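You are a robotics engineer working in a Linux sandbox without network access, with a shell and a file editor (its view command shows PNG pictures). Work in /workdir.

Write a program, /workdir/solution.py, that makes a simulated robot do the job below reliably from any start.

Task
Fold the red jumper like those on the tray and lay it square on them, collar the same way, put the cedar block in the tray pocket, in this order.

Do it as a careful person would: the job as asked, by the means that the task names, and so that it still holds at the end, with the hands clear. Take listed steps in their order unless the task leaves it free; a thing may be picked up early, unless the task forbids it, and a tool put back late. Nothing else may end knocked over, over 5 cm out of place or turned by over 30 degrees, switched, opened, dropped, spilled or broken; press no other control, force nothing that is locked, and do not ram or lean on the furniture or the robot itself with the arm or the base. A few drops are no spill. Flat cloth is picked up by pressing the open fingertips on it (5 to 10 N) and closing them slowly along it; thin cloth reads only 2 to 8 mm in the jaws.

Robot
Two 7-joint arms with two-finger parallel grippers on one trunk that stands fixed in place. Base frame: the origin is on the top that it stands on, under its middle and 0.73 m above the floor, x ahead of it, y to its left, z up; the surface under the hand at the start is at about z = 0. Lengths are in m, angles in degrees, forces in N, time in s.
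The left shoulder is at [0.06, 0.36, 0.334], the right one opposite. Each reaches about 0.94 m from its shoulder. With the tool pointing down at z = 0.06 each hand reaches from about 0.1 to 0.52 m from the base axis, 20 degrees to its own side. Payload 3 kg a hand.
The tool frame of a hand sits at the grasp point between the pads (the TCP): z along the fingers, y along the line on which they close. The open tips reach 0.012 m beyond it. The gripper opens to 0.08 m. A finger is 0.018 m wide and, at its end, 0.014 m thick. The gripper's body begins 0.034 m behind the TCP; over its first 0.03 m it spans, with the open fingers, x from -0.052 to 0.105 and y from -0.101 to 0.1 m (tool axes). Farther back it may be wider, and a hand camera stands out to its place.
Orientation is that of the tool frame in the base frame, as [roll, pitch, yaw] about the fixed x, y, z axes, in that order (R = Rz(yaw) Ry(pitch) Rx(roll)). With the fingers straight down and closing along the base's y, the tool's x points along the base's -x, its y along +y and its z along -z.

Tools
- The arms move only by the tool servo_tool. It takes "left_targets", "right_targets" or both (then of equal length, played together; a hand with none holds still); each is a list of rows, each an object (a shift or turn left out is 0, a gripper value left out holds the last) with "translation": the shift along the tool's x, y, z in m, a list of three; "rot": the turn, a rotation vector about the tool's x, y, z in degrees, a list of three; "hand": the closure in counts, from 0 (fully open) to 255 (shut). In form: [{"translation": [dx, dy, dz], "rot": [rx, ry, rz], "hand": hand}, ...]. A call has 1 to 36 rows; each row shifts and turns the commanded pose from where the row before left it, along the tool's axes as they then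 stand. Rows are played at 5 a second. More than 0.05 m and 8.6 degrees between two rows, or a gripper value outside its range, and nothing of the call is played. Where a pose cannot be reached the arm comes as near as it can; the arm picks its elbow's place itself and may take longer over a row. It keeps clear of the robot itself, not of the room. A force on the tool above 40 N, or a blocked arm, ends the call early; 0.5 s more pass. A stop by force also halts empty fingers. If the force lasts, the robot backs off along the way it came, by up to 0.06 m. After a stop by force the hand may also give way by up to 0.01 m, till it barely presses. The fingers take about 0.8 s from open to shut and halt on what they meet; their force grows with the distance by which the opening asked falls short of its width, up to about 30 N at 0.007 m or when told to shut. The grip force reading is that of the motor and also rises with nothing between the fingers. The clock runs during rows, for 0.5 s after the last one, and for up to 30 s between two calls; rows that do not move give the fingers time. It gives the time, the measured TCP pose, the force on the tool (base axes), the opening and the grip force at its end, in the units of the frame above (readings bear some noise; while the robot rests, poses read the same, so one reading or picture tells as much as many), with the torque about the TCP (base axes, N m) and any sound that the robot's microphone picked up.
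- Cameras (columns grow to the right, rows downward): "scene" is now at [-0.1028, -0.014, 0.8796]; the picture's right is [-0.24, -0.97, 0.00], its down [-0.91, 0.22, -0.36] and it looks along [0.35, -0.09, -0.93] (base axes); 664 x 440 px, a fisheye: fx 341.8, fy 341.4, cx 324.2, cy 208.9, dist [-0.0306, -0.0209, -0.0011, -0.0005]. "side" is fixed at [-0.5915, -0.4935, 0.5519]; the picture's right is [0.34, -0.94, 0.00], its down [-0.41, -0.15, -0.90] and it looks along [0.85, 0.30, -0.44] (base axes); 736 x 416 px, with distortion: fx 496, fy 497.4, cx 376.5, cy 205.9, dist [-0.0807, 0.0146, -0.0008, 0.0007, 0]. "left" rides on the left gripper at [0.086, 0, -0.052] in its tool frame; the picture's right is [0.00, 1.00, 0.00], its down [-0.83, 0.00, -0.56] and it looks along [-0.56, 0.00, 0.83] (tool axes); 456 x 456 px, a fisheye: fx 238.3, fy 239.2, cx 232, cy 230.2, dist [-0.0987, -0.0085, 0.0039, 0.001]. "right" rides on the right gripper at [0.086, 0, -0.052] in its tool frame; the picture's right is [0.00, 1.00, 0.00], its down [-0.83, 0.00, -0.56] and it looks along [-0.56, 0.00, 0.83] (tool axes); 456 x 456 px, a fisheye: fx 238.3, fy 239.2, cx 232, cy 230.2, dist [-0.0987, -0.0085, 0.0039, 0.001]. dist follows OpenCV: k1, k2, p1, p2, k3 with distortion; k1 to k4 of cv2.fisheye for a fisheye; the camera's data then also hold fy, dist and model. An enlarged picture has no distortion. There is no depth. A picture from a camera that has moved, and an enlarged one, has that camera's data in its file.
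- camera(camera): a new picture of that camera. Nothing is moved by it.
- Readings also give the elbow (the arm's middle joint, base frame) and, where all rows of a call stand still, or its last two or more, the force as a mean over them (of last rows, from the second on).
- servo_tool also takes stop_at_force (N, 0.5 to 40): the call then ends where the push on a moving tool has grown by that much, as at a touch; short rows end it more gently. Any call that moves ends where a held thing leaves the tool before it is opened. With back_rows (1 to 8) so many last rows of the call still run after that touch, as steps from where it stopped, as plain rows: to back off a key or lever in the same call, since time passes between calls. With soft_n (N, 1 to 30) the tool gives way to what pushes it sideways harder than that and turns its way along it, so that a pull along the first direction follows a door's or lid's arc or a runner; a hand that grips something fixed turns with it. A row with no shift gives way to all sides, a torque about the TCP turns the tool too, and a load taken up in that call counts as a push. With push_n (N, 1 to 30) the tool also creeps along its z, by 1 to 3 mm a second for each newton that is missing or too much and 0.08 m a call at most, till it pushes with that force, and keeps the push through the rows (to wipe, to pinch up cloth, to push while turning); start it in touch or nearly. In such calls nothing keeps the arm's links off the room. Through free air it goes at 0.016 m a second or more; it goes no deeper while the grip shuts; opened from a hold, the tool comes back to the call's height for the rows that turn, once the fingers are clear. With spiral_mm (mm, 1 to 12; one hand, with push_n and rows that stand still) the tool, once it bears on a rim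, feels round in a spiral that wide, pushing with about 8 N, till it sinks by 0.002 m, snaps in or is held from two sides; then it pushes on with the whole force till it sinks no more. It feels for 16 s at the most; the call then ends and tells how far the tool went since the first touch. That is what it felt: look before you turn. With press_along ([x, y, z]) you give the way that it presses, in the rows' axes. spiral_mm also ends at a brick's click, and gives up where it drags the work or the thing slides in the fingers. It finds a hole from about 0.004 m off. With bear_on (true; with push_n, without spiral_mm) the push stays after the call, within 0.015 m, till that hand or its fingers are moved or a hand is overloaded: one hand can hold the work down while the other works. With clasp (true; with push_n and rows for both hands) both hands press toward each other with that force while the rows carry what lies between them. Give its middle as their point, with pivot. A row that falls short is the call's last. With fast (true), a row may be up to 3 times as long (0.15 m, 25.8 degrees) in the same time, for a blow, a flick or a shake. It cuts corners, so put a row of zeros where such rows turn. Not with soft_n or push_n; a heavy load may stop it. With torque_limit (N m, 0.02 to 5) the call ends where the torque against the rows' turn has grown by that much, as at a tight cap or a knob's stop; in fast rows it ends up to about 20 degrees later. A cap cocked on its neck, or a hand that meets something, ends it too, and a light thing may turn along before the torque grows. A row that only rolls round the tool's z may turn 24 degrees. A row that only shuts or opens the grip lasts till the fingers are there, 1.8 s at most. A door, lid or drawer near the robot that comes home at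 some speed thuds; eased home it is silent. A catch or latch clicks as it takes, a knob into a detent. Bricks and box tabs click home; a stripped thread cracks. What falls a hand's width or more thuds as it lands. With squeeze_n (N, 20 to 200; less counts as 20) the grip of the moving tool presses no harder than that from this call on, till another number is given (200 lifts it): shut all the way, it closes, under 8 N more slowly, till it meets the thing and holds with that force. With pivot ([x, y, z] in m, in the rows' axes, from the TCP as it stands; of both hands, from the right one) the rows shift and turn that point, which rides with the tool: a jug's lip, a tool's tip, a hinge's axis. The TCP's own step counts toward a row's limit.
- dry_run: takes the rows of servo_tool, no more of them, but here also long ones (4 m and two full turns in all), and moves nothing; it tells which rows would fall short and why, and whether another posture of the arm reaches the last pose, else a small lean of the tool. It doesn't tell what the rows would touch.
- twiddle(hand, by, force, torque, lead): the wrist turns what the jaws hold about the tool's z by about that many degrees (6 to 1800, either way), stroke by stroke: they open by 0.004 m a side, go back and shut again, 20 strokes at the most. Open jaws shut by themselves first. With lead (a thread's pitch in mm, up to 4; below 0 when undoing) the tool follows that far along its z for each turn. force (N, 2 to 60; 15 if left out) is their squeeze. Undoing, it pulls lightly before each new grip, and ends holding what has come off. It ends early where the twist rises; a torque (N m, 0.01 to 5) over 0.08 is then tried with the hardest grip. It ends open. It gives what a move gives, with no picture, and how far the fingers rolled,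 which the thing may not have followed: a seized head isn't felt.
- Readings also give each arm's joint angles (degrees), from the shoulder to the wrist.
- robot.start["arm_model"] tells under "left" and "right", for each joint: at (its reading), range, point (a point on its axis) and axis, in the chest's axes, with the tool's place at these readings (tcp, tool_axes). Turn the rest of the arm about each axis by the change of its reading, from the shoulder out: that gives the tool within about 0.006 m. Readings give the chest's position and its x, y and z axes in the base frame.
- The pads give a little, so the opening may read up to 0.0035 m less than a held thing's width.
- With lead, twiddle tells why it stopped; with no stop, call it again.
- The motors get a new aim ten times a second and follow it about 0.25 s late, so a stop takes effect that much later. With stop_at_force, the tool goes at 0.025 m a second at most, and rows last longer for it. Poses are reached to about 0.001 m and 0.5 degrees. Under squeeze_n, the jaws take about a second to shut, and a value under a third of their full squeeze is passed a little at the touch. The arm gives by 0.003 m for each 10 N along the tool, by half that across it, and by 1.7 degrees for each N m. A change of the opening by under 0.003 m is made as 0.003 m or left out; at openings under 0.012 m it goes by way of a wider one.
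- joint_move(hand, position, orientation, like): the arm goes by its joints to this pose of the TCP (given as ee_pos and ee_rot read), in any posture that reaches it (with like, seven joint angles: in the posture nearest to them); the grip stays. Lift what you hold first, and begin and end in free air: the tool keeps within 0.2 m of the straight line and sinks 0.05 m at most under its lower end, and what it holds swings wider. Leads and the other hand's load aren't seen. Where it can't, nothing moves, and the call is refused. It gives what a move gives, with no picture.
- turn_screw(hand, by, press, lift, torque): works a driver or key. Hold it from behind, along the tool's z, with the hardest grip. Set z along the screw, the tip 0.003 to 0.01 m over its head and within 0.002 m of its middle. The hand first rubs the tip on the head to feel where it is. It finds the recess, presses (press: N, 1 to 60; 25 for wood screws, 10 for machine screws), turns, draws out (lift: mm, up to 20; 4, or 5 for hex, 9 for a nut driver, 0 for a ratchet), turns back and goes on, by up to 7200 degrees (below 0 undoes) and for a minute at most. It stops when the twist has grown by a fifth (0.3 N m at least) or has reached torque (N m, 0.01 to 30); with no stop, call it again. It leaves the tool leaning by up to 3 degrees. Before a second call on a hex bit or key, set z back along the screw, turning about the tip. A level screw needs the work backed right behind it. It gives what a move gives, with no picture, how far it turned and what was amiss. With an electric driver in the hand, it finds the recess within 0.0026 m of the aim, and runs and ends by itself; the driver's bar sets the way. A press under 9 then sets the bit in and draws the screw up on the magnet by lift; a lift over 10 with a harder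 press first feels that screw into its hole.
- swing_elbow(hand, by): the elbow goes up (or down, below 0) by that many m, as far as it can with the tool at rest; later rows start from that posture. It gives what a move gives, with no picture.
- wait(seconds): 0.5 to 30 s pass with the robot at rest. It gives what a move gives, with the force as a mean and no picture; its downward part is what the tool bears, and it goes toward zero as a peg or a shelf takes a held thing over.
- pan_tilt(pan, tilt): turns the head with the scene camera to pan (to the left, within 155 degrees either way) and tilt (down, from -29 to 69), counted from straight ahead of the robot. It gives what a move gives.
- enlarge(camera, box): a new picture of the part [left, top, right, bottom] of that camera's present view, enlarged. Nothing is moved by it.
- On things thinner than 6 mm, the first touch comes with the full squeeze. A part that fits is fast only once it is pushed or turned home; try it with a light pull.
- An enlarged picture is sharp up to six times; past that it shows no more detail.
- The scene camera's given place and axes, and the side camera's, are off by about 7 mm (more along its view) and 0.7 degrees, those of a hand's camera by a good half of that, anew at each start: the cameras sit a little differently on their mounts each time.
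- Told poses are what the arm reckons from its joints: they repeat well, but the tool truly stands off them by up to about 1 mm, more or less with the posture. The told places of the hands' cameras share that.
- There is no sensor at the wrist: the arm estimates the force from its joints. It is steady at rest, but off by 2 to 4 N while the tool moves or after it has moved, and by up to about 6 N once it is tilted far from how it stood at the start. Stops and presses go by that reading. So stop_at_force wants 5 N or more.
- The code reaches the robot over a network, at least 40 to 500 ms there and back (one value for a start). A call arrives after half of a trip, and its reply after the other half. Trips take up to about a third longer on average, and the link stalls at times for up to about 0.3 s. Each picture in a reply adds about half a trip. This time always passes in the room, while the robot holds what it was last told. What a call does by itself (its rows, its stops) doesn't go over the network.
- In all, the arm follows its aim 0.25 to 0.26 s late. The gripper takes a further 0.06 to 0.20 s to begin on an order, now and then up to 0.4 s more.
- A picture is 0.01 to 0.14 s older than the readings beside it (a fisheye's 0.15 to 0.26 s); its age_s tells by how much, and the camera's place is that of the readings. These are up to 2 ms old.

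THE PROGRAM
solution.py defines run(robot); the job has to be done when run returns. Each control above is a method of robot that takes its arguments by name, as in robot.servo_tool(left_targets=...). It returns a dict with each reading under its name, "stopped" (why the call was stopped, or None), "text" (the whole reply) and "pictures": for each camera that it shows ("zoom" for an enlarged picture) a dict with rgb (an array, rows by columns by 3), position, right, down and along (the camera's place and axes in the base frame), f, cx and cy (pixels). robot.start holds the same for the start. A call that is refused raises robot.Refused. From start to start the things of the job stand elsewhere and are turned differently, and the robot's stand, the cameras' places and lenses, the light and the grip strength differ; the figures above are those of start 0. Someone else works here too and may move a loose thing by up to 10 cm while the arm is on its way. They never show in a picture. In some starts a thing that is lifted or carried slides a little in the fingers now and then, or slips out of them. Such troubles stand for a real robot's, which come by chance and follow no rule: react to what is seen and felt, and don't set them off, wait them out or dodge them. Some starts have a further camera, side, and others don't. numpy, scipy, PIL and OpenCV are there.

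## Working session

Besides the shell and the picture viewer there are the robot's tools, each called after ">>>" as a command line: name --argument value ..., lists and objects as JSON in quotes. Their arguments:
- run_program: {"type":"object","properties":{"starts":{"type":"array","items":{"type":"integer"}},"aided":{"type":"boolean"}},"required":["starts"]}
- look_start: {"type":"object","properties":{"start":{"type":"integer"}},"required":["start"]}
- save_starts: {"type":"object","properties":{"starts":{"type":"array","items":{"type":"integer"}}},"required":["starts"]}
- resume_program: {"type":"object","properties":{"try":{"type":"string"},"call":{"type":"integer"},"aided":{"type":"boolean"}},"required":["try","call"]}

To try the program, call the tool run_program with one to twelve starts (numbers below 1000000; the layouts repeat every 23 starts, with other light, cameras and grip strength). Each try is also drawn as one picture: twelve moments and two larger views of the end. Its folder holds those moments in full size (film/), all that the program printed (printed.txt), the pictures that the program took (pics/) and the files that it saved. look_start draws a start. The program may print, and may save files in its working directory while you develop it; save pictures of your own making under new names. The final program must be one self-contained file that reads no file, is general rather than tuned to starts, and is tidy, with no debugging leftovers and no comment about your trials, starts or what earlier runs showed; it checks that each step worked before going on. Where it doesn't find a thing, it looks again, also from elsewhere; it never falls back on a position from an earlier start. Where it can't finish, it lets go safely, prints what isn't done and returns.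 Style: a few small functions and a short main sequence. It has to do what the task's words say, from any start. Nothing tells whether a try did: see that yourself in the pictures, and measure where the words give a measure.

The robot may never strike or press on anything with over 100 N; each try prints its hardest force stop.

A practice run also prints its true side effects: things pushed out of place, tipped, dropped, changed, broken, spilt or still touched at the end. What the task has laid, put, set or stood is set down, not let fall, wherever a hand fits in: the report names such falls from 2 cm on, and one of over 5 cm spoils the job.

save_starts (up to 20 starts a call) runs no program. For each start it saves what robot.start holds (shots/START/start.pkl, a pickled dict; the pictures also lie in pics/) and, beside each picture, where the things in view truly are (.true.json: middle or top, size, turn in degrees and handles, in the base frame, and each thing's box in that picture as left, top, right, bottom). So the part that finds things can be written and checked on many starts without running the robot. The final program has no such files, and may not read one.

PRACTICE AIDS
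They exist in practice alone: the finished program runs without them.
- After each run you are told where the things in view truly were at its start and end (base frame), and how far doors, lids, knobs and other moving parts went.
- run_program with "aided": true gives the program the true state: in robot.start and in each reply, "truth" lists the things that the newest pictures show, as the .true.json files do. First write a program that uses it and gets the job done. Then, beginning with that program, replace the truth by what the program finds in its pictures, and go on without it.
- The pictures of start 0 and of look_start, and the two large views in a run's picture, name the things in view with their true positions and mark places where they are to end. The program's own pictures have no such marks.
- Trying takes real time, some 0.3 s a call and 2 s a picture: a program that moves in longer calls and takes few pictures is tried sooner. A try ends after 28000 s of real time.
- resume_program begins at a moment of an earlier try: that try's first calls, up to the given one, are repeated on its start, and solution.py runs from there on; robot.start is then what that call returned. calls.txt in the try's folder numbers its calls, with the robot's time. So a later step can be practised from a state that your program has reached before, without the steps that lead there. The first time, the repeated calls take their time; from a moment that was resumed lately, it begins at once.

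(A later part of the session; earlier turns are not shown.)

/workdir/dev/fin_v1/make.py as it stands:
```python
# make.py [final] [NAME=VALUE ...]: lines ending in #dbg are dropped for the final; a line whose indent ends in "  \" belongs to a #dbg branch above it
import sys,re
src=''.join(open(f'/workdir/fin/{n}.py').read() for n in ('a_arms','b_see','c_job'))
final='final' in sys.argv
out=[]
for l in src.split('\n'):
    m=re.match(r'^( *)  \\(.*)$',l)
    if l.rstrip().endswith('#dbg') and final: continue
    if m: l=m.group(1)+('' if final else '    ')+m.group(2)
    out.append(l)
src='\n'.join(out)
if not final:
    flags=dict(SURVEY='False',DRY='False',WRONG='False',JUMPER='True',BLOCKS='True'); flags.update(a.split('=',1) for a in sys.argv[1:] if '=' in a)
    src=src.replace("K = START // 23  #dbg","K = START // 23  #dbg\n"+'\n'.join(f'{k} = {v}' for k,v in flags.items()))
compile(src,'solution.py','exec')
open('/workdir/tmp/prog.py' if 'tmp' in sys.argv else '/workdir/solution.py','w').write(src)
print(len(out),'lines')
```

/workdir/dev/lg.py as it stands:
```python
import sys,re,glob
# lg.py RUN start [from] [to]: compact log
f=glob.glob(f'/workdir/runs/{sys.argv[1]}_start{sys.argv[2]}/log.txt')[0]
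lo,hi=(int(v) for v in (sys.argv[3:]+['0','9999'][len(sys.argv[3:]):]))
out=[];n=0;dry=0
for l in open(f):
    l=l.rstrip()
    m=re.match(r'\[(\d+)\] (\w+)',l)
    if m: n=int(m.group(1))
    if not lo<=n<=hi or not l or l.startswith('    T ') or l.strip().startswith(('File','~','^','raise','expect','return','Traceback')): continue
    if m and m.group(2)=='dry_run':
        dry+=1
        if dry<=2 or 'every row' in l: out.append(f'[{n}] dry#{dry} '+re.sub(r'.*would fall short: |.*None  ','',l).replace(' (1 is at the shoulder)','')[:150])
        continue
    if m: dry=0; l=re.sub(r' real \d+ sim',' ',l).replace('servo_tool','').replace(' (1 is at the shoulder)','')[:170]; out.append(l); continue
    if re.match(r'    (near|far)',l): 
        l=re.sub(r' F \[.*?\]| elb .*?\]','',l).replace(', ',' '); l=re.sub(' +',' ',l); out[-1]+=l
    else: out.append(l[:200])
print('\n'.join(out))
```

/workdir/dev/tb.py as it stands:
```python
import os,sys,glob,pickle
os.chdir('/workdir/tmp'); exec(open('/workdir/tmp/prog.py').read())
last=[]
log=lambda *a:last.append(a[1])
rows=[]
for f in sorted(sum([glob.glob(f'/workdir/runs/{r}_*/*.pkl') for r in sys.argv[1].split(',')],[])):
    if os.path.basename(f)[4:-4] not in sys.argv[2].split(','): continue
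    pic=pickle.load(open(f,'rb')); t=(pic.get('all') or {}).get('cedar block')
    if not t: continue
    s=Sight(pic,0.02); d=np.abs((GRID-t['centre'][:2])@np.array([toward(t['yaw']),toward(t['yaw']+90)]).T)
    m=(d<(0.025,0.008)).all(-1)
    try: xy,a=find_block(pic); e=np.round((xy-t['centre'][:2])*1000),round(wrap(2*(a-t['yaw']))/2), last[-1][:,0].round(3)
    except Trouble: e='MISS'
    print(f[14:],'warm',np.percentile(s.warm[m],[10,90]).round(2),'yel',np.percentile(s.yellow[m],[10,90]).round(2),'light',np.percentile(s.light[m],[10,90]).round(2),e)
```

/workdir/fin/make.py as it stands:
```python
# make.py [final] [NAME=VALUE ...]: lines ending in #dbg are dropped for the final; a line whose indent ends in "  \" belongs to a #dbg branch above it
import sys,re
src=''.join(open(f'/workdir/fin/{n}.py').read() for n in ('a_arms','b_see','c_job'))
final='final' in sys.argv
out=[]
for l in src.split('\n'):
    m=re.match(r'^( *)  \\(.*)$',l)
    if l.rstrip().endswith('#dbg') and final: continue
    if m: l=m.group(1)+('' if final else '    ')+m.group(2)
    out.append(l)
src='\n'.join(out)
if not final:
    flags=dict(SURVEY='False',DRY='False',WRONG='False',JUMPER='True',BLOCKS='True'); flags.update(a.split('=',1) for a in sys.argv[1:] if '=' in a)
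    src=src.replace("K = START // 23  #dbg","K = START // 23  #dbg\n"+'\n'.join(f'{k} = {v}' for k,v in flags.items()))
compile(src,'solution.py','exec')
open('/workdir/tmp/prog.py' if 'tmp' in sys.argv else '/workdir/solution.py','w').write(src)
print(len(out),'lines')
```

```bash
cd /workdir; sed -i 's/(warm > 0.06) \& (warm < 0.185)/(warm > 0.045) \& (warm < 0.185)/' fin/b_see.py; python3 fin/make.py tmp; python3 dev/tb.py 022,023,024 tray,blockview,block,pocket 2>&1 | cut -c1-170
```

```text
877 lines
022_start0/009_tray.pkl warm [0.11 0.13] yel [-0.02 -0.  ] light [-0.09 -0.02] (array([-1.,  0.]), 2, array([0.006]))
022_start0/011_blockview.pkl warm [0.11 0.13] yel [-0.03 -0.01] light [-0.09 -0.01] (array([-1.,  1.]), 1, array([0.002]))
022_start0/018_block.pkl warm [0.08 0.12] yel [-0.01  0.01] light [-0.32 -0.22] (array([2., 5.]), 0, array([0.004]))
022_start0/028_blockview.pkl warm [0.11 0.14] yel [-0.06 -0.04] light [-0.1 -0. ] (array([-5.,  2.]), -1, array([0.003]))
022_start0/032_block.pkl warm [0.07 0.11] yel [-0.08 -0.  ] light [-0.17 -0.08] (array([ 6., -2.]), 1, array([0.002]))
022_start0/049_blockview.pkl warm [0.11 0.14] yel [-0.06 -0.05] light [-0.1  0. ] (array([-5.,  3.]), 0, array([0.003]))
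022_start0/053_block.pkl warm [0.08 0.11] yel [-0.09 -0.01] light [-0.16 -0.07] (array([ 6., -1.]), 0, array([0.002]))
022_start0/071_pocket.pkl warm [0.09 0.12] yel [-0.02  0.  ] light [-0.31 -0.23] (array([2., 3.]), 1, array([0.003]))
022_start1/010_tray.pkl warm [0.12 0.13] yel [-0.03 -0.01] light [-0.06 -0.01] (array([-10.,   3.]), 0, array([0.009]))
022_start1/012_blockview.pkl warm [0.12 0.14] yel [-0.04 -0.02] light [-0.04  0.  ] (array([-8.,  1.]), 0, array([0.006]))
022_start1/026_block.pkl warm [0.1  0.13] yel [-0.04 -0.  ] light [-0.37 -0.14] (array([ 2., -1.]), 1, array([0.004]))
022_start1/036_blockview.pkl warm [0.11 0.13] yel [-0.07 -0.05] light [-0.09  0.  ] (array([-2., -1.]), 1, array([0.003]))
022_start1/040_block.pkl warm [0.1  0.12] yel [-0.11 -0.03] light [-0.08  0.02] (array([1., 1.]), 0, array([0.004]))
022_start1/052_pocket.pkl warm [0.08 0.12] yel [-0.02 -0.  ] light [-0.35 -0.25] (array([ 4., -7.]), 0, array([0.004]))
022_start10/010_tray.pkl warm [0.11 0.15] yel [-0.03 -0.01] light [-0.09  0.01] (array([-2., -1.]), 2, array([0.006]))
022_start10/012_blockview.pkl warm [0.1  0.14] yel [-0.04 -0.01] light [-0.06  0.04] (array([-1., -0.]), -3, array([0.003]))
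022_start10/019_block.pkl warm [0.09 0.12] yel [-0.04 -0.03] light [-0.26 -0.05] (array([-0., -3.]), 0, array([0.005]))
022_start10/029_blockview.pkl warm [0.09 0.13] yel [-0.07 -0.06] light [-0.06  0.05] (array([4., 0.]), 1, array([0.004]))
022_start10/033_block.pkl warm [0.1  0.13] yel [-0.11 -0.03] light [-0.22 -0.13] (array([-2., -2.]), 1, array([0.003]))
022_start13/009_tray.pkl warm [0.11 0.13] yel [-0.02 -0.  ] light [-0.14 -0.05] (array([ 2., -2.]), 0, array([0.007]))
022_start13/011_blockview.pkl warm [0.11 0.14] yel [-0.03 -0.01] light [-0.14 -0.04] (array([ 2., -3.]), 0, array([0.005]))
022_start13/017_block.pkl warm [0.1  0.14] yel [0.01 0.04] light [-0.26 -0.07] (array([1., 1.]), 1, array([0.004]))
022_start2/010_tray.pkl warm [0.1  0.13] yel [-0.03 -0.01] light [-0.09 -0.  ] (array([-0., -4.]), -1, array([0.005]))
022_start2/012_blockview.pkl warm [0.1  0.14] yel [-0.04 -0.01] light [-0.09 -0.01] (array([-0., -1.]), 0, array([0.005]))
022_start2/017_block.pkl warm [0.1  0.15] yel [-0.01  0.01] light [-0.1   0.01] (array([ 1., -4.]), 0, array([0.006]))
022_start2/026_blockview.pkl warm [0.09 0.12] yel [-0.06 -0.02] light [-0.06  0.01] (array([0., 7.]), 1, array([0.005]))
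022_start2/031_block.pkl warm [0.1  0.14] yel [-0.02  0.01] light [-0.03  0.05] (array([-0., -2.]), 0, array([0.006]))
022_start2/041_blockview.pkl warm [0.1  0.13] yel [-0.05 -0.02] light [-0.05  0.01] (array([ 1., -1.]), 0, array([0.003]))
022_start2/044_block.pkl warm [0.1  0.14] yel [-0.07 -0.01] light [-0.1   0.03] (array([ 4., -3.]), -1, array([0.005]))
022_start2/056_pocket.pkl warm [0.11 0.14] yel [-0.04 -0.01] light [-0.22 -0.08] (array([3., 2.]), -3, array([0.003]))
022_start21/009_tray.pkl warm [0.1  0.13] yel [-0.02 -0.  ] light [-0.09 -0.01] (array([-1.,  2.]), 1, array([0.009]))
022_start21/011_blockview.pkl warm [0.11 0.13] yel [-0.02 -0.01] light [-0.06  0.03] (array([-1.,  2.]), 1, array([0.004]))
022_start21/044_blockview.pkl warm [0.11 0.13] yel [-0.02 -0.01] light [-0.06  0.03] (array([0., 1.]), 1, array([0.006]))
022_start21/077_blockview.pkl warm [0.11 0.13] yel [-0.03 -0.01] light [-0.05  0.03] (array([-0.,  1.]), -1, array([0.005]))
022_start26/009_tray.pkl warm [0.1  0.13] yel [-0.03 -0.01] light [-0.09 -0.03] (array([5., 2.]), 0, array([0.003]))
022_start26/011_blockview.pkl warm [0.1  0.14] yel [-0.06 -0.04] light [-0.04  0.01] (array([4., 4.]), 0, array([0.004]))
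022_start26/016_block.pkl warm [0.08 0.12] yel [0.   0.02] light [-0.49 -0.15] (array([ 4., -0.]), -1, array([0.006]))
022_start26/020_blockview.pkl warm [0.11 0.14] yel [-0.06 -0.04] light [-0.04  0.02] (array([4., 4.]), -3, array([0.005]))
022_start26/025_block.pkl warm [0.08 0.12] yel [-0.    0.02] light [-0.48 -0.2 ] (array([ 4., -1.]), -1, array([0.006]))
022_start26/029_blockview.pkl warm [0.1  0.14] yel [-0.06 -0.04] light [-0.04  0.02] (array([4., 4.]), -2, array([0.004]))
022_start26/034_block.pkl warm [0.08 0.12] yel [-0.    0.02] light [-0.49 -0.17] (array([ 4., -1.]), -1, array([0.006]))
022_start4/009_tray.pkl warm [0.1  0.13] yel [-0.02  0.  ] light [-0.08 -0.01] (array([-4.,  2.]), -6, array([0.01]))
022_start4/011_blockview.pkl warm [0.1  0.14] yel [-0.03 -0.01] light [-0.04  0.  ] (array([-3.,  2.]), 2, array([0.006]))
022_start4/021_block.pkl warm [0.09 0.14] yel [-0.06 -0.01] light [-0.45 -0.26] (array([4., 4.]), 0, array([0.004]))
022_start4/031_blockview.pkl warm [0.1  0.14] yel [-0.08 -0.05] light [-0.03  0.04] (array([-2.,  6.]), -1, array([0.004]))
022_start4/035_block.pkl warm [0.1  0.13] yel [-0.1  -0.06] light [-0.26 -0.08] (array([ 1., -6.]), 0, array([0.004]))
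022_start4/047_pocket.pkl warm [0.1  0.13] yel [-0.03  0.  ] light [-0.36 -0.27] (array([ 3., -1.]), 0, array([0.003]))
022_start5/010_tray.pkl warm [0.11 0.14] yel [-0.02  0.  ] light [-0.2  -0.09] (array([-6.,  2.]), -1, array([0.005]))
022_start5/012_blockview.pkl warm [0.11 0.14] yel [-0.03  0.  ] light [-0.11 -0.04] (array([-5.,  1.]), 1, array([0.004]))
022_start5/023_block.pkl warm [0.09 0.14] yel [-0.05 -0.01] light [-0.41 -0.21] (array([-3., -1.]), 0, array([0.005]))
022_start7/009_tray.pkl warm [0.11 0.13] yel [-0.03 -0.  ] light [-0.07 -0.02] (array([-3., -5.]), -2, array([0.006]))
022_start7/011_blockview.pkl warm [0.1  0.14] yel [-0.04 -0.01] light [-0.05  0.01] (array([-3., -6.]), -2, array([0.006, 0.018]))
022_start7/018_block.pkl warm [0.11 0.14] yel [-0.04 -0.01] light [-0.12 -0.04] (array([-0., -1.]), -2, array([0.004]))
022_start7/027_blockview.pkl warm [0.11 0.14] yel [-0.03 -0.01] light [-0.24 -0.17] (array([-1., -5.]), 0, array([0.002]))
022_start7/033_block.pkl warm [0.11 0.14] yel [-0.02 -0.  ] light [-0.35 -0.18] (array([-1., -1.]), 0, array([0.004]))
022_start7/042_blockview.pkl warm [0.11 0.14] yel [-0.03 -0.01] light [-0.27 -0.18] (array([-1., -5.]), 1, array([0.001]))
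022_start7/048_block.pkl warm [0.11 0.14] yel [-0.03 -0.  ] light [-0.32 -0.16] (array([-1., -0.]), 0, array([0.004]))
022_start7/058_blockview.pkl warm [0.1  0.15] yel [-0.06 -0.04] light [-0.04  0.06] (array([-2., -2.]), 0, array([0.004]))
022_start7/062_block.pkl warm [0.1  0.14] yel [-0.08 -0.03] light [-0.16 -0.  ] (array([-0.,  1.]), 0, array([0.003]))
022_start7/074_pocket.pkl warm [0.11 0.15] yel [-0.03 -0.01] light [-0.27 -0.21] (array([ 4., -7.]), 0, array([0.004]))
022_start8/009_tray.pkl warm [0.09 0.12] yel [-0.04 -0.03] light [-0.07 -0.02] (array([4., 1.]), 1, array([0.005]))
022_start8/011_blockview.pkl warm [0.09 0.12] yel [-0.07 -0.05] light [-0.05  0.02] (array([4., 0.]), 0, array([0.018, 0.005]))
022_start8/016_block.pkl warm [0.09 0.12] yel [0.01 0.02] light [-0.24 -0.07] (array([ 5., -0.]), 1, array([0.005]))
022_start8/025_blockview.pkl warm [0.08 0.11] yel [-0.06 -0.03] light [-0.09 -0.04] (array([3., 1.]), 1, array([0.004]))
022_start8/030_block.pkl warm [0.09 0.12] yel [0.01 0.02] light [-0.22 -0.01] (array([4., 4.]), 1, array([0.004]))
022_start8/040_blockview.pkl warm [0.1  0.13] yel [-0.06 -0.03] light [-0.08  0.05] (array([-1., -2.]), 0, array([0.004]))
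022_start8/043_block.pkl warm [0.1  0.13] yel [-0.04  0.  ] light [-0.07  0.04] (array([ 1., -2.]), 0, array([0.005]))
022_start8/055_pocket.pkl warm [0.1  0.12] yel [-0.02 -0.  ] light [-0.14 -0.08] (array([-3., -2.]), 2, array([0.002]))
022_start9/010_tray.pkl warm [0.12 0.15] yel [-0.04 -0.01] light [-0.16 -0.02] (array([-5.,  8.]), -3, array([0.004]))
022_start9/012_blockview.pkl warm [0.12 0.15] yel [-0.05 -0.02] light [-0.11  0.01] (array([-4.,  7.]), -1, array([0.003]))
022_start9/044_block.pkl warm [0.11 0.15] yel [-0.04 -0.02] light [-0.31 -0.22] (array([11.,  5.]), -3, array([0.008]))
022_start9/052_blockview.pkl warm [0.11 0.15] yel [-0.05 -0.02] light [-0.22 -0.08] (array([-3.,  6.]), -1, array([0.001]))
022_start9/066_block.pkl warm [0.1  0.13] yel [-0.05 -0.03] light [-0.24 -0.02] (array([ 1., -2.]), 1, array([0.003]))
022_start9/080_blockview.pkl warm [0.11 0.15] yel [-0.05 -0.02] light [-0.23 -0.09] (array([-3.,  6.]), -2, array([0.001]))
022_start9/094_block.pkl warm [0.1  0.13] yel [-0.05 -0.03] light [-0.22 -0.02] (array([ 1., -2.]), 0, array([0.003]))
023_start0/009_tray.pkl warm [0.1  0.13] yel [-0.02 -0.  ] light [-0.1  -0.02] (array([-1.,  0.]), 2, array([0.006]))
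023_start0/011_tray.pkl warm [0.11 0.13] yel [-0.03 -0.01] light [-0.08  0.  ] (array([-1.,  1.]), 1, array([0.002]))
023_start1/010_tray.pkl warm [0.12 0.13] yel [-0.03 -0.01] light [-0.05 -0.01] (array([-10.,   3.]), 0, array([0.009]))
023_start1/012_tray.pkl warm [0.12 0.14] yel [-0.04 -0.02] light [-0.04  0.  ] (array([-9.,  1.]), 1, array([0.005]))
023_start10/010_tray.pkl warm [0.11 0.15] yel [-0.03 -0.01] light [-0.1   0.01] (array([-2.,  0.]), 2, array([0.006]))
023_start10/012_tray.pkl warm [0.11 0.14] yel [-0.04 -0.01] light [-0.05  0.04] (array([-1., -1.]), 1, array([0.003]))
023_start13/009_tray.pkl warm [0.11 0.14] yel [-0.02 -0.01] light [-0.13 -0.05] (array([ 2., -2.]), 1, array([0.006]))
023_start13/011_tray.pkl warm [0.11 0.14] yel [-0.03 -0.01] light [-0.13 -0.04] (array([ 1., -4.]), 0, array([0.006]))
023_start14/009_tray.pkl warm [0.09 0.11] yel [-0.04 -0.  ] light [-0.21 -0.03] (array([-4., 11.]), 0, array([0.01]))
023_start14/011_tray.pkl warm [0.09 0.12] yel [-0.04 -0.02] light [-0.11  0.01] (array([-4.,  9.]), -1, array([0.006]))
023_start16/009_tray.pkl warm [0.11 0.14] yel [-0.02 -0.  ] light [-0.06  0.  ] (array([1., 0.]), -1, array([0.008]))
023_start16/011_tray.pkl warm [0.1  0.14] yel [-0.01 -0.  ] light [-0.04  0.02] (array([ 1., -1.]), -2, array([0.01]))
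023_start16/013_tray.pkl warm [0.11 0.14] yel [-0.02 -0.01] light [-0.05  0.01] (array([ 1., -0.]), 0, array([0.005]))
023_start18/009_tray.pkl warm [0.1  0.12] yel [-0.03 -0.01] light [-0.11 -0.04] (array([-4.,  3.]), -1, array([0.01]))
023_start18/011_tray.pkl warm [0.1  0.12] yel [-0.03 -0.01] light [-0.05  0.02] (array([-5.,  2.]), 0, array([0.007]))
023_start20/009_tray.pkl warm [0.1  0.12] yel [-0.04 -0.  ] light [-0.06  0.01] (array([-6.,  5.]), -1, array([0.009]))
023_start20/011_tray.pkl warm [0.1  0.13] yel [-0.04 -0.01] light [-0.03  0.04] (array([-6.,  3.]), -1, array([0.004]))
023_start21/009_tray.pkl warm [0.1  0.13] yel [-0.02 -0.  ] light [-0.1  -0.01] (array([-1.,  2.]), 1, array([0.009]))
023_start21/011_tray.pkl warm [0.1  0.13] yel [-0.02 -0.01] light [-0.06  0.02] (array([1., 2.]), 1, array([0.006]))
023_start4/009_tray.pkl warm [0.1  0.13] yel [-0.02 -0.  ] light [-0.08 -0.01] (array([-3.,  2.]), 1, array([0.007]))
023_start4/011_tray.pkl warm [0.11 0.13] yel [-0.03 -0.01] light [-0.03  0.01] (array([-3.,  1.]), -1, array([0.008]))
023_start5/010_tray.pkl warm [0.11 0.14] yel [-0.02  0.  ] light [-0.21 -0.09] (array([-7.,  2.]), 1, array([0.005]))
023_start5/012_tray.pkl warm [0.11 0.14] yel [-0.03  0.  ] light [-0.14 -0.05] (array([-6.,  2.]), 1, array([0.004]))
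023_start9/010_tray.pkl warm [0.12 0.15] yel [-0.04 -0.01] light [-0.21 -0.02] (array([-5.,  8.]), -3, array([0.004]))
023_start9/012_tray.pkl warm [0.11 0.15] yel [-0.05 -0.02] light [-0.1   0.01] (array([-4.,  7.]), -3, array([0.004]))
024_start0/009_tray.pkl warm [0.11 0.13] yel [-0.02 -0.01] light [-0.09 -0.02] (array([-0., -0.]), 2, array([0.006]))
024_start0/011_blockview.pkl warm [0.11 0.13] yel [-0.03 -0.01] light [-0.09 -0.01] (array([-1.,  1.]), 1, array([0.004]))
024_start0/028_block.pkl warm [0.09 0.13] yel [-0.04 -0.02] light [-0.2  -0.12] (array([4., 1.]), 0, array([0.003]))
024_start0/040_blockview.pkl warm [0.1  0.13] yel [-0.03 -0.01] light [-0.09 -0.03] (array([-1.,  1.]), 0, array([0.006]))
024_start0/052_block.pkl warm [0.09 0.14] yel [-0.04  0.  ] light [-0.3  -0.13] (array([4., 3.]), 0, array([0.004]))
024_start0/072_blockview.pkl warm [0.08 0.12] yel [-0.01  0.01] light [-0.18 -0.11] MISS
024_start0/074_blockview.pkl warm [0.09 0.12] yel [-0.02  0.01] light [-0.25 -0.2 ] MISS
024_start0/079_block.pkl warm [0.07 0.12] yel [0.   0.02] light [-0.23 -0.1 ] (array([0., 3.]), -2, array([0.016]))
024_start1/009_tray.pkl warm [0.11 0.14] yel [-0.03 -0.01] light [-0.05 -0.  ] (array([-10.,   3.]), 0, array([0.009]))
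024_start1/011_blockview.pkl warm [0.12 0.14] yel [-0.04 -0.02] light [-0.04 -0.01] (array([-8.,  1.]), 1, array([0.007]))
024_start1/016_block.pkl warm [0.11 0.14] yel [-0.03 -0.01] light [-0.36 -0.01] (array([ 2., -0.]), 0, array([0.003]))
024_start1/031_blockview.pkl warm [0.1  0.12] yel [-0.05 -0.03] light [-0.17 -0.07] (array([-2.,  3.]), 1, array([0.002]))
024_start1/036_block.pkl warm [0.09 0.12] yel [-0.02  0.01] light [-0.47 -0.32] (array([ 2., -1.]), 1, array([0.007]))
024_start1/056_blockview.pkl warm [0.1  0.12] yel [-0.05 -0.04] light [-0.15 -0.07] (array([-2.,  2.]), 1, array([0.001]))
024_start1/061_block.pkl warm [0.09 0.12] yel [-0.02  0.01] light [-0.48 -0.32] (array([ 2., -2.]), 0, array([0.007]))
024_start12/009_tray.pkl warm [0.07 0.11] yel [-0.02 -0.01] light [-0.04  0.01] (array([7., 2.]), 0, array([0.003]))
024_start12/011_blockview.pkl warm [0.09 0.12] yel [-0.03 -0.01] light [-0.05  0.02] (array([6., 1.]), 0, array([0.011, 0.002]))
024_start12/016_block.pkl warm [0.1  0.13] yel [-0.06 -0.01] light [-0.31 -0.12] (array([ -3., -10.]), 0, array([0.016]))
024_start12/036_blockview.pkl warm [0.1  0.13] yel [-0.03 -0.01] light [-0.08  0.  ] (array([5., 1.]), 1, array([0.003]))
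024_start12/041_block.pkl warm [0.08 0.14] yel [-0.06 -0.  ] light [-0.1   0.18] (array([ 7., -5.]), 1, array([0.015]))
024_start12/061_blockview.pkl warm [0.1  0.12] yel [-0.03 -0.01] light [-0.08 -0.  ] (array([5., 2.]), 1, array([0.003]))
024_start12/066_block.pkl warm [0.08 0.14] yel [-0.05 -0.  ] light [-0.13  0.16] (array([ 7., -5.]), -1, array([0.014]))
024_start13/009_tray.pkl warm [0.11 0.14] yel [-0.02 -0.  ] light [-0.17 -0.05] (array([ 2., -2.]), 0, array([0.007]))
024_start13/011_blockview.pkl warm [0.11 0.14] yel [-0.03 -0.01] light [-0.15 -0.04] (array([ 1., -3.]), -1, array([0.007]))
024_start13/016_block.pkl warm [0.09 0.14] yel [0.01 0.06] light [-0.39 -0.16] (array([0., 1.]), 0, array([0.004]))
024_start13/036_blockview.pkl warm [0.1  0.14] yel [-0.06 -0.04] light [-0.12 -0.07] MISS
024_start13/038_blockview.pkl warm [0.09 0.12] yel [-0.05 -0.03] light [-0.24 -0.07] MISS
024_start13/043_block.pkl warm [-0.15  0.15] yel [-0.31  0.08] light [-1.14 -0.45] MISS
024_start13/049_blockview.pkl warm [0.1  0.14] yel [-0.06 -0.04] light [-0.12 -0.07] MISS
024_start13/051_blockview.pkl warm [0.09 0.12] yel [-0.05 -0.03] light [-0.25 -0.06] MISS
024_start13/053_blockview.pkl warm [-0.11  0.14] yel [-0.3  -0.01] light [-0.88 -0.36] MISS
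024_start13/058_block.pkl warm [-0.16  0.14] yel [-0.23  0.08] light [-1.4  -0.26] MISS
024_start14/009_tray.pkl warm [0.09 0.11] yel [-0.04  0.02] light [-0.29 -0.02] (array([-4., 12.]), 0, array([0.01]))
024_start14/011_blockview.pkl warm [0.09 0.11] yel [-0.04 -0.01] light [-0.14  0.  ] (array([-5., 10.]), -1, array([0.009]))
024_start14/016_block.pkl warm [0.08 0.14] yel [-0.06 -0.03] light [-0.44 -0.21] (array([ 4., -3.]), 0, array([0.006]))
024_start14/032_blockview.pkl warm [0.11 0.14] yel [-0.03 -0.  ] light [-0.12 -0.07] (array([3., 4.]), -2, array([0.006]))
024_start14/040_blockview.pkl warm [0.11 0.13] yel [-0.03  0.  ] light [-0.13 -0.06] (array([3., 3.]), -2, array([0.008]))
024_start18/009_tray.pkl warm [0.1  0.12] yel [-0.03 -0.01] light [-0.11 -0.04] (array([-4.,  4.]), 0, array([0.009]))
024_start18/011_blockview.pkl warm [0.1  0.12] yel [-0.03 -0.01] light [-0.09 -0.02] (array([-5.,  2.]), 0, array([0.009]))
024_start18/016_block.pkl warm [0.07 0.11] yel [-0.07 -0.  ] light [-0.36 -0.02] (array([-5.,  2.]), 0, array([0.004]))
024_start18/030_blockview.pkl warm [0.1  0.12] yel [-0.07 -0.04] light [-0.09 -0.05] (array([-3.,  3.]), 1, array([0.002]))
024_start18/035_block.pkl warm [0.08 0.12] yel [-0.01  0.01] light [-0.53 -0.41] (array([-2., -5.]), -1, array([0.005]))
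024_start18/047_blockview.pkl warm [0.1  0.12] yel [-0.07 -0.04] light [-0.1  -0.05] (array([-3.,  3.]), 1, array([0.004]))
024_start18/052_block.pkl warm [0.08 0.12] yel [-0.02  0.01] light [-0.52 -0.39] (array([-2., -5.]), 0, array([0.004]))
024_start19/009_tray.pkl warm [0.1  0.12] yel [-0.02 -0.01] light [-0.09 -0.02] (array([1., 4.]), -1, array([0.001]))
024_start19/011_blockview.pkl warm [0.1  0.13] yel [-0.03 -0.01] light [-0.08 -0.  ] (array([3., 6.]), -2, array([0.004]))
024_start19/016_block.pkl warm [0.1  0.14] yel [-0.07 -0.02] light [-0.28 -0.06] (array([-1., -7.]), -1, array([0.007]))
024_start19/036_blockview.pkl warm [0.1  0.12] yel [-0.03 -0.01] light [-0.09 -0.  ] (array([2., 4.]), 1, array([0.003]))
024_start19/041_block.pkl warm [0.06 0.12] yel [-0.12 -0.06] light [-0.05  0.17] (array([ 5., -5.]), 0, array([0.006]))
024_start19/047_blockview.pkl warm [0.1  0.12] yel [-0.03 -0.01] light [-0.09 -0.  ] (array([2., 4.]), 0, array([0.004]))
024_start19/052_block.pkl warm [0.06 0.12] yel [-0.12 -0.06] light [-0.04  0.17] (array([ 4., -4.]), 1, array([0.006]))
024_start21/009_tray.pkl warm [0.1  0.13] yel [-0.01 -0.  ] light [-0.09 -0.01] (array([-0.,  1.]), 1, array([0.01]))
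024_start21/011_blockview.pkl warm [0.11 0.13] yel [-0.02 -0.01] light [-0.07  0.  ] (array([-0.,  2.]), 1, array([0.007]))
024_start21/016_block.pkl warm [0.09 0.13] yel [-0.03 -0.01] light [-0.16 -0.07] (array([-1., -4.]), 1, array([0.003]))
024_start21/033_blockview.pkl warm [0.1  0.14] yel [-0.05 -0.03] light [-0.16 -0.09] (array([2., 3.]), 1, array([0.003]))
024_start21/038_block.pkl warm [0.1  0.14] yel [-0.02  0.  ] light [-0.42 -0.3 ] (array([4., 0.]), 1, array([0.008]))
024_start21/058_blockview.pkl warm [0.1  0.13] yel [-0.05 -0.03] light [-0.16 -0.09] (array([2., 3.]), 0, array([0.003]))
024_start21/063_block.pkl warm [0.1  0.14] yel [-0.03  0.01] light [-0.4  -0.31] (array([4., 0.]), 1, array([0.008]))
024_start26/008_tray.pkl warm [0.1  0.13] yel [-0.03 -0.01] light [-0.09 -0.03] (array([5., 2.]), 0, array([0.003]))
024_start26/010_blockview.pkl warm [0.1  0.14] yel [-0.04 -0.03] light [-0.07  0.01] (array([5., 4.]), -1, array([0.004]))
024_start26/015_block.pkl warm [0.1  0.14] yel [0.01 0.02] light [-0.31 -0.08] (array([-1., -2.]), -1, array([0.005]))
024_start26/035_blockview.pkl warm [0.11 0.14] yel [-0.04 -0.02] light [-0.09 -0.01] (array([2., 3.]), -1, array([0.004]))
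024_start26/040_block.pkl warm [0.07 0.1 ] yel [-0.09 -0.04] light [0.14 0.24] (array([-3., -0.]), -1, array([0.004]))
024_start26/046_blockview.pkl warm [0.11 0.14] yel [-0.04 -0.02] light [-0.09 -0.01] (array([3., 3.]), 2, array([0.004]))
024_start26/051_block.pkl warm [0.07 0.1 ] yel [-0.09 -0.03] light [0.15 0.25] (array([-4., -0.]), -1, array([0.004]))
024_start5/009_tray.pkl warm [0.11 0.14] yel [-0.02  0.  ] light [-0.2  -0.08] (array([-6.,  3.]), -2, array([0.005]))
024_start5/011_blockview.pkl warm [0.11 0.14] yel [-0.03  0.  ] light [-0.18 -0.06] (array([-6.,  2.]), 1, array([0.005, 0.012]))
024_start5/016_block.pkl warm [0.08 0.13] yel [-0.06  0.  ] light [-0.54 -0.26] (array([-3., -0.]), 0, array([0.007]))
024_start5/037_blockview.pkl warm [0.1  0.13] yel [-0.02 -0.  ] light [-0.09  0.02] (array([-3., -1.]), 0, array([0.004]))
024_start5/045_blockview.pkl warm [0.1  0.14] yel [-0.03 -0.  ] light [-0.09  0.02] (array([-2., -0.]), 1, array([0.004]))
024_start8/008_tray.pkl warm [0.09 0.12] yel [-0.04 -0.03] light [-0.07 -0.02] (array([4., 1.]), 1, array([0.005]))
024_start8/010_blockview.pkl warm [0.07 0.11] yel [-0.06 -0.04] light [-0.05  0.  ] (array([4., 1.]), 1, array([0.005]))
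024_start8/012_blockview.pkl warm [0.07 0.12] yel [-0.08 -0.07] light [-0.04  0.04] (array([3., 0.]), 1, array([0.005]))
024_start8/014_blockview.pkl warm [0.09 0.12] yel [-0.02 -0.01] light [-0.08 -0.02] (array([3., 1.]), 0, array([0.001]))
024_start8/019_block.pkl warm [0.09 0.13] yel [0.01 0.03] light [-0.19  0.04] (array([ 3., -1.]), 0, array([0.007]))
024_start8/031_blockview.pkl warm [0.1  0.13] yel [-0.06 -0.04] light [-0.06 -0.01] (array([1., 1.]), 0, array([0.005]))
024_start8/036_block.pkl warm [0.08 0.1 ] yel [-0.1  -0.02] light [0.08 0.2 ] (array([ 1., -3.]), 0, array([0.005]))
024_start8/042_blockview.pkl warm [0.1  0.13] yel [-0.06 -0.04] light [-0.06 -0.01] (array([2., 1.]), 0, array([0.005]))
024_start8/047_block.pkl warm [0.08 0.1 ] yel [-0.1  -0.03] light [0.08 0.19] (array([ 1., -3.]), -1, array([0.005]))
024_start9/009_tray.pkl warm [0.12 0.15] yel [-0.04 -0.01] light [-0.21 -0.02] (array([-5.,  8.]), 0, array([0.004]))
024_start9/011_blockview.pkl warm [0.12 0.15] yel [-0.04 -0.02] light [-0.16 -0.01] (array([-5.,  7.]), -3, array([0.004]))
024_start9/016_block.pkl warm [0.1  0.13] yel [-0.05 -0.01] light [-0.21 -0.07] (array([3., 0.]), -3, array([0.004]))
024_start9/036_blockview.pkl warm [0.11 0.14] yel [-0.06 -0.03] light [-0.13 -0.07] (array([2., 7.]), 1, array([0.003]))
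024_start9/041_block.pkl warm [0.1  0.14] yel [-0.02 -0.  ] light [-0.38 -0.28] (array([0., 3.]), 0, array([0.004]))
024_start9/061_blockview.pkl warm [0.11 0.15] yel [-0.07 -0.04] light [-0.22 -0.09] (array([1., 7.]), 1, array([0.001]))
024_start9/066_block.pkl warm [0.1  0.14] yel [-0.03 -0.01] light [-0.34 -0.25] (array([4., 0.]), 1, array([0.004]))
```

```bash
cd /workdir; grep -h -i -m3 "cedar" runs/024_start21/printed.txt runs/024_start21/*.txt | cut -c1-300 | head -8; python3 - <<'E'
import pickle,glob
for f in sorted(glob.glob('/workdir/runs/024_*/*_tray.pkl')):
    p=pickle.load(open(f,'rb')); a=p['all']
    print(f[14:27],{k:(v['centre'].round(2).tolist() if 'centre' in v else None, round(v.get('yaw',0))) for k,v in a.items() if 'block' in k or 'tray' in k})
print({k:{kk:vv for kk,vv in v.items() if kk in('size','centre')} for k,v in a.items()})
E
python3 dev/lg.py 024 21 17 32
```

```text
024_start0/00 {'cedar block': ([0.01, 0.12, 0.01], -39), 'tray pocket': (None, 111), 'knitwear tray': ([0.26, -0.02, 0.02], 111)}
024_start1/00 {'cedar block': ([0.01, 0.16, 0.01], -9), 'tray pocket': (None, 90), 'knitwear tray': ([0.25, -0.1, 0.02], 90)}
024_start12/0 {'cedar block': ([0.37, 0.16, 0.01], 79), 'tray pocket': (None, 85), 'knitwear tray': ([0.26, -0.08, 0.02], 85)}
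024_start13/0 {'cedar block': ([0.01, 0.11, 0.01], 84), 'tray pocket': (None, 83), 'knitwear tray': ([0.26, 0.03, 0.02], 83)}
024_start14/0 {'cedar block': ([0.03, 0.17, 0.01], 56), 'tray pocket': (None, 78), 'knitwear tray': ([0.28, 0.05, 0.02], 78)}
024_start18/0 {'cedar block': ([0.01, 0.19, 0.01], 63), 'tray pocket': (None, 69), 'knitwear tray': ([0.25, -0.11, 0.02], 69)}
024_start19/0 {'cedar block': ([0.38, 0.15, 0.01], 99), 'tray pocket': (None, 87), 'knitwear tray': ([0.23, -0.04, 0.02], 87)}
024_start21/0 {'cedar block': ([-0.0, 0.19, 0.01], 44), 'tray pocket': (None, 77), 'knitwear tray': ([0.26, -0.0, 0.02], 77)}
024_start26/0 {'cedar block': ([0.37, 0.13, 0.01], 21), 'tray pocket': (None, 83), 'knitwear tray': ([0.24, -0.05, 0.02], 83)}
024_start5/00 {'cedar block': ([0.0, 0.18, 0.01], -82), 'tray pocket': (None, 93), 'knitwear tray': ([0.26, 0.02, 0.02], 93)}
024_start8/00 {'cedar block': ([0.34, 0.06, 0.01], 35), 'tray pocket': (None, 88), 'knitwear tray': ([0.23, -0.13, 0.02], 88)}
024_start9/00 {'cedar block': ([0.03, 0.15, 0.01], -177), 'tray pocket': (None, 91), 'knitwear tray': ([0.23, -0.01, 0.02], 91)}
{'red jumper': {'centre': array([0.181, 0.647, 0.023])}, 'cedar block': {'centre': array([0.031, 0.15 , 0.011]), 'size': [0.07, 0.032, 0.022]}, 'tray pocket': {'size': [0.218, 0.065]}, 'folded grey jumper': {'centre': array([ 0.171, -0.002,  0.044]), 'size': [0.184, 0.183, 0.026]}, 'folded cream jumper': {'centre': array([ 0.177, -0.01 ,  0.019]), 'size': [0.184, 0.183, 0.026]}, 'knitwear tray': {'centre': array([ 0.229, -0.007,  0.015]), 'size': [0.23, 0.32, 0.03]}}
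[17]   31.6 near [-0.006 0.182 0.045] [-137. 19. 19.] w 0.0801 q [27 -20 107 173 31 33 -38] ELBOWBACK
[18]   33.6 near [-0.005 0.182 0.02 ] [-137. 19. 19.] w 0.0801 q [8 -22 128 172 41 26 -44] ELBOWBACK
[19]   35.1 near [-0.006 0.183 0.02 ] [-136. 18. 17.] w 0.0314 q [8 -22 128 172 41 26 -44] ELBOWBACK
[20]   40.1 near [0.27 0.188 0.2 ] [-27. -8. 7.] w 0.0314 q [1 -42 44 168 32 60 -12] ELBOWBACK
[21] dry#1 row 8, 10, 11, 29 (row 8: the arm would meet the other arm; short by 0.011 m and 1.0 degrees; another posture of the arm reaches the last pose)']
[22] dry#2 row 9, 11 (row 9: the arm would meet the other arm; short by 0.022 m and 3.0 degrees; another posture of the arm reaches the last pose)']
TROUBLE  for yaw in yaws])
    p = first_in_reach(b, hand, places, 0.14)
<run_path>.Trouble: the right hand can't get there with the block
[26]   43.6 near [0.27 0.188 0.06 ] [-27. -8. 7.] w 0.0314 q [-33 4 68 171 -14 19 22]
[27]   46.0 stopped in row 8 (right hand): the force on the tool changed by as much as was asked; the commanded pose now l near [0.27 0.187 0.029] [-27. -8. 7.] w 0.0314 q [-15 16 40 166 -47 17 45]
[28]   47.1 near [0.27 0.187 0.029] [-27. -8. 7.] w 0.0616 q [-15 16 40 166 -47 17 45]
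[29]   49.5 near [0.27 0.187 0.2 ] [-27. -8. 7.] w 0.0616 q [0 -43 46 168 33 61 -13] ELBOWBACK
[30]   50.5 far [ 0.4 -0.281 0.24 ] [70. 0. 0.] w 0.0801 q [-23 -34 39 160 27 51 -77]
[31] joint_move  53.5 near [0.361 0.639 0.24 ] [0. 0. 0.] w 0.0616 q [-43 -16 0 151 0 45 -43]
[32] joint_move  57.5 far [0.27 0.113 0.342] [ 90. -0. -20.] w 0.0801 q [83 6 -15 108 -6 85 -20]
block [[  0.004 148.393   0.275   0.19 ]]
```

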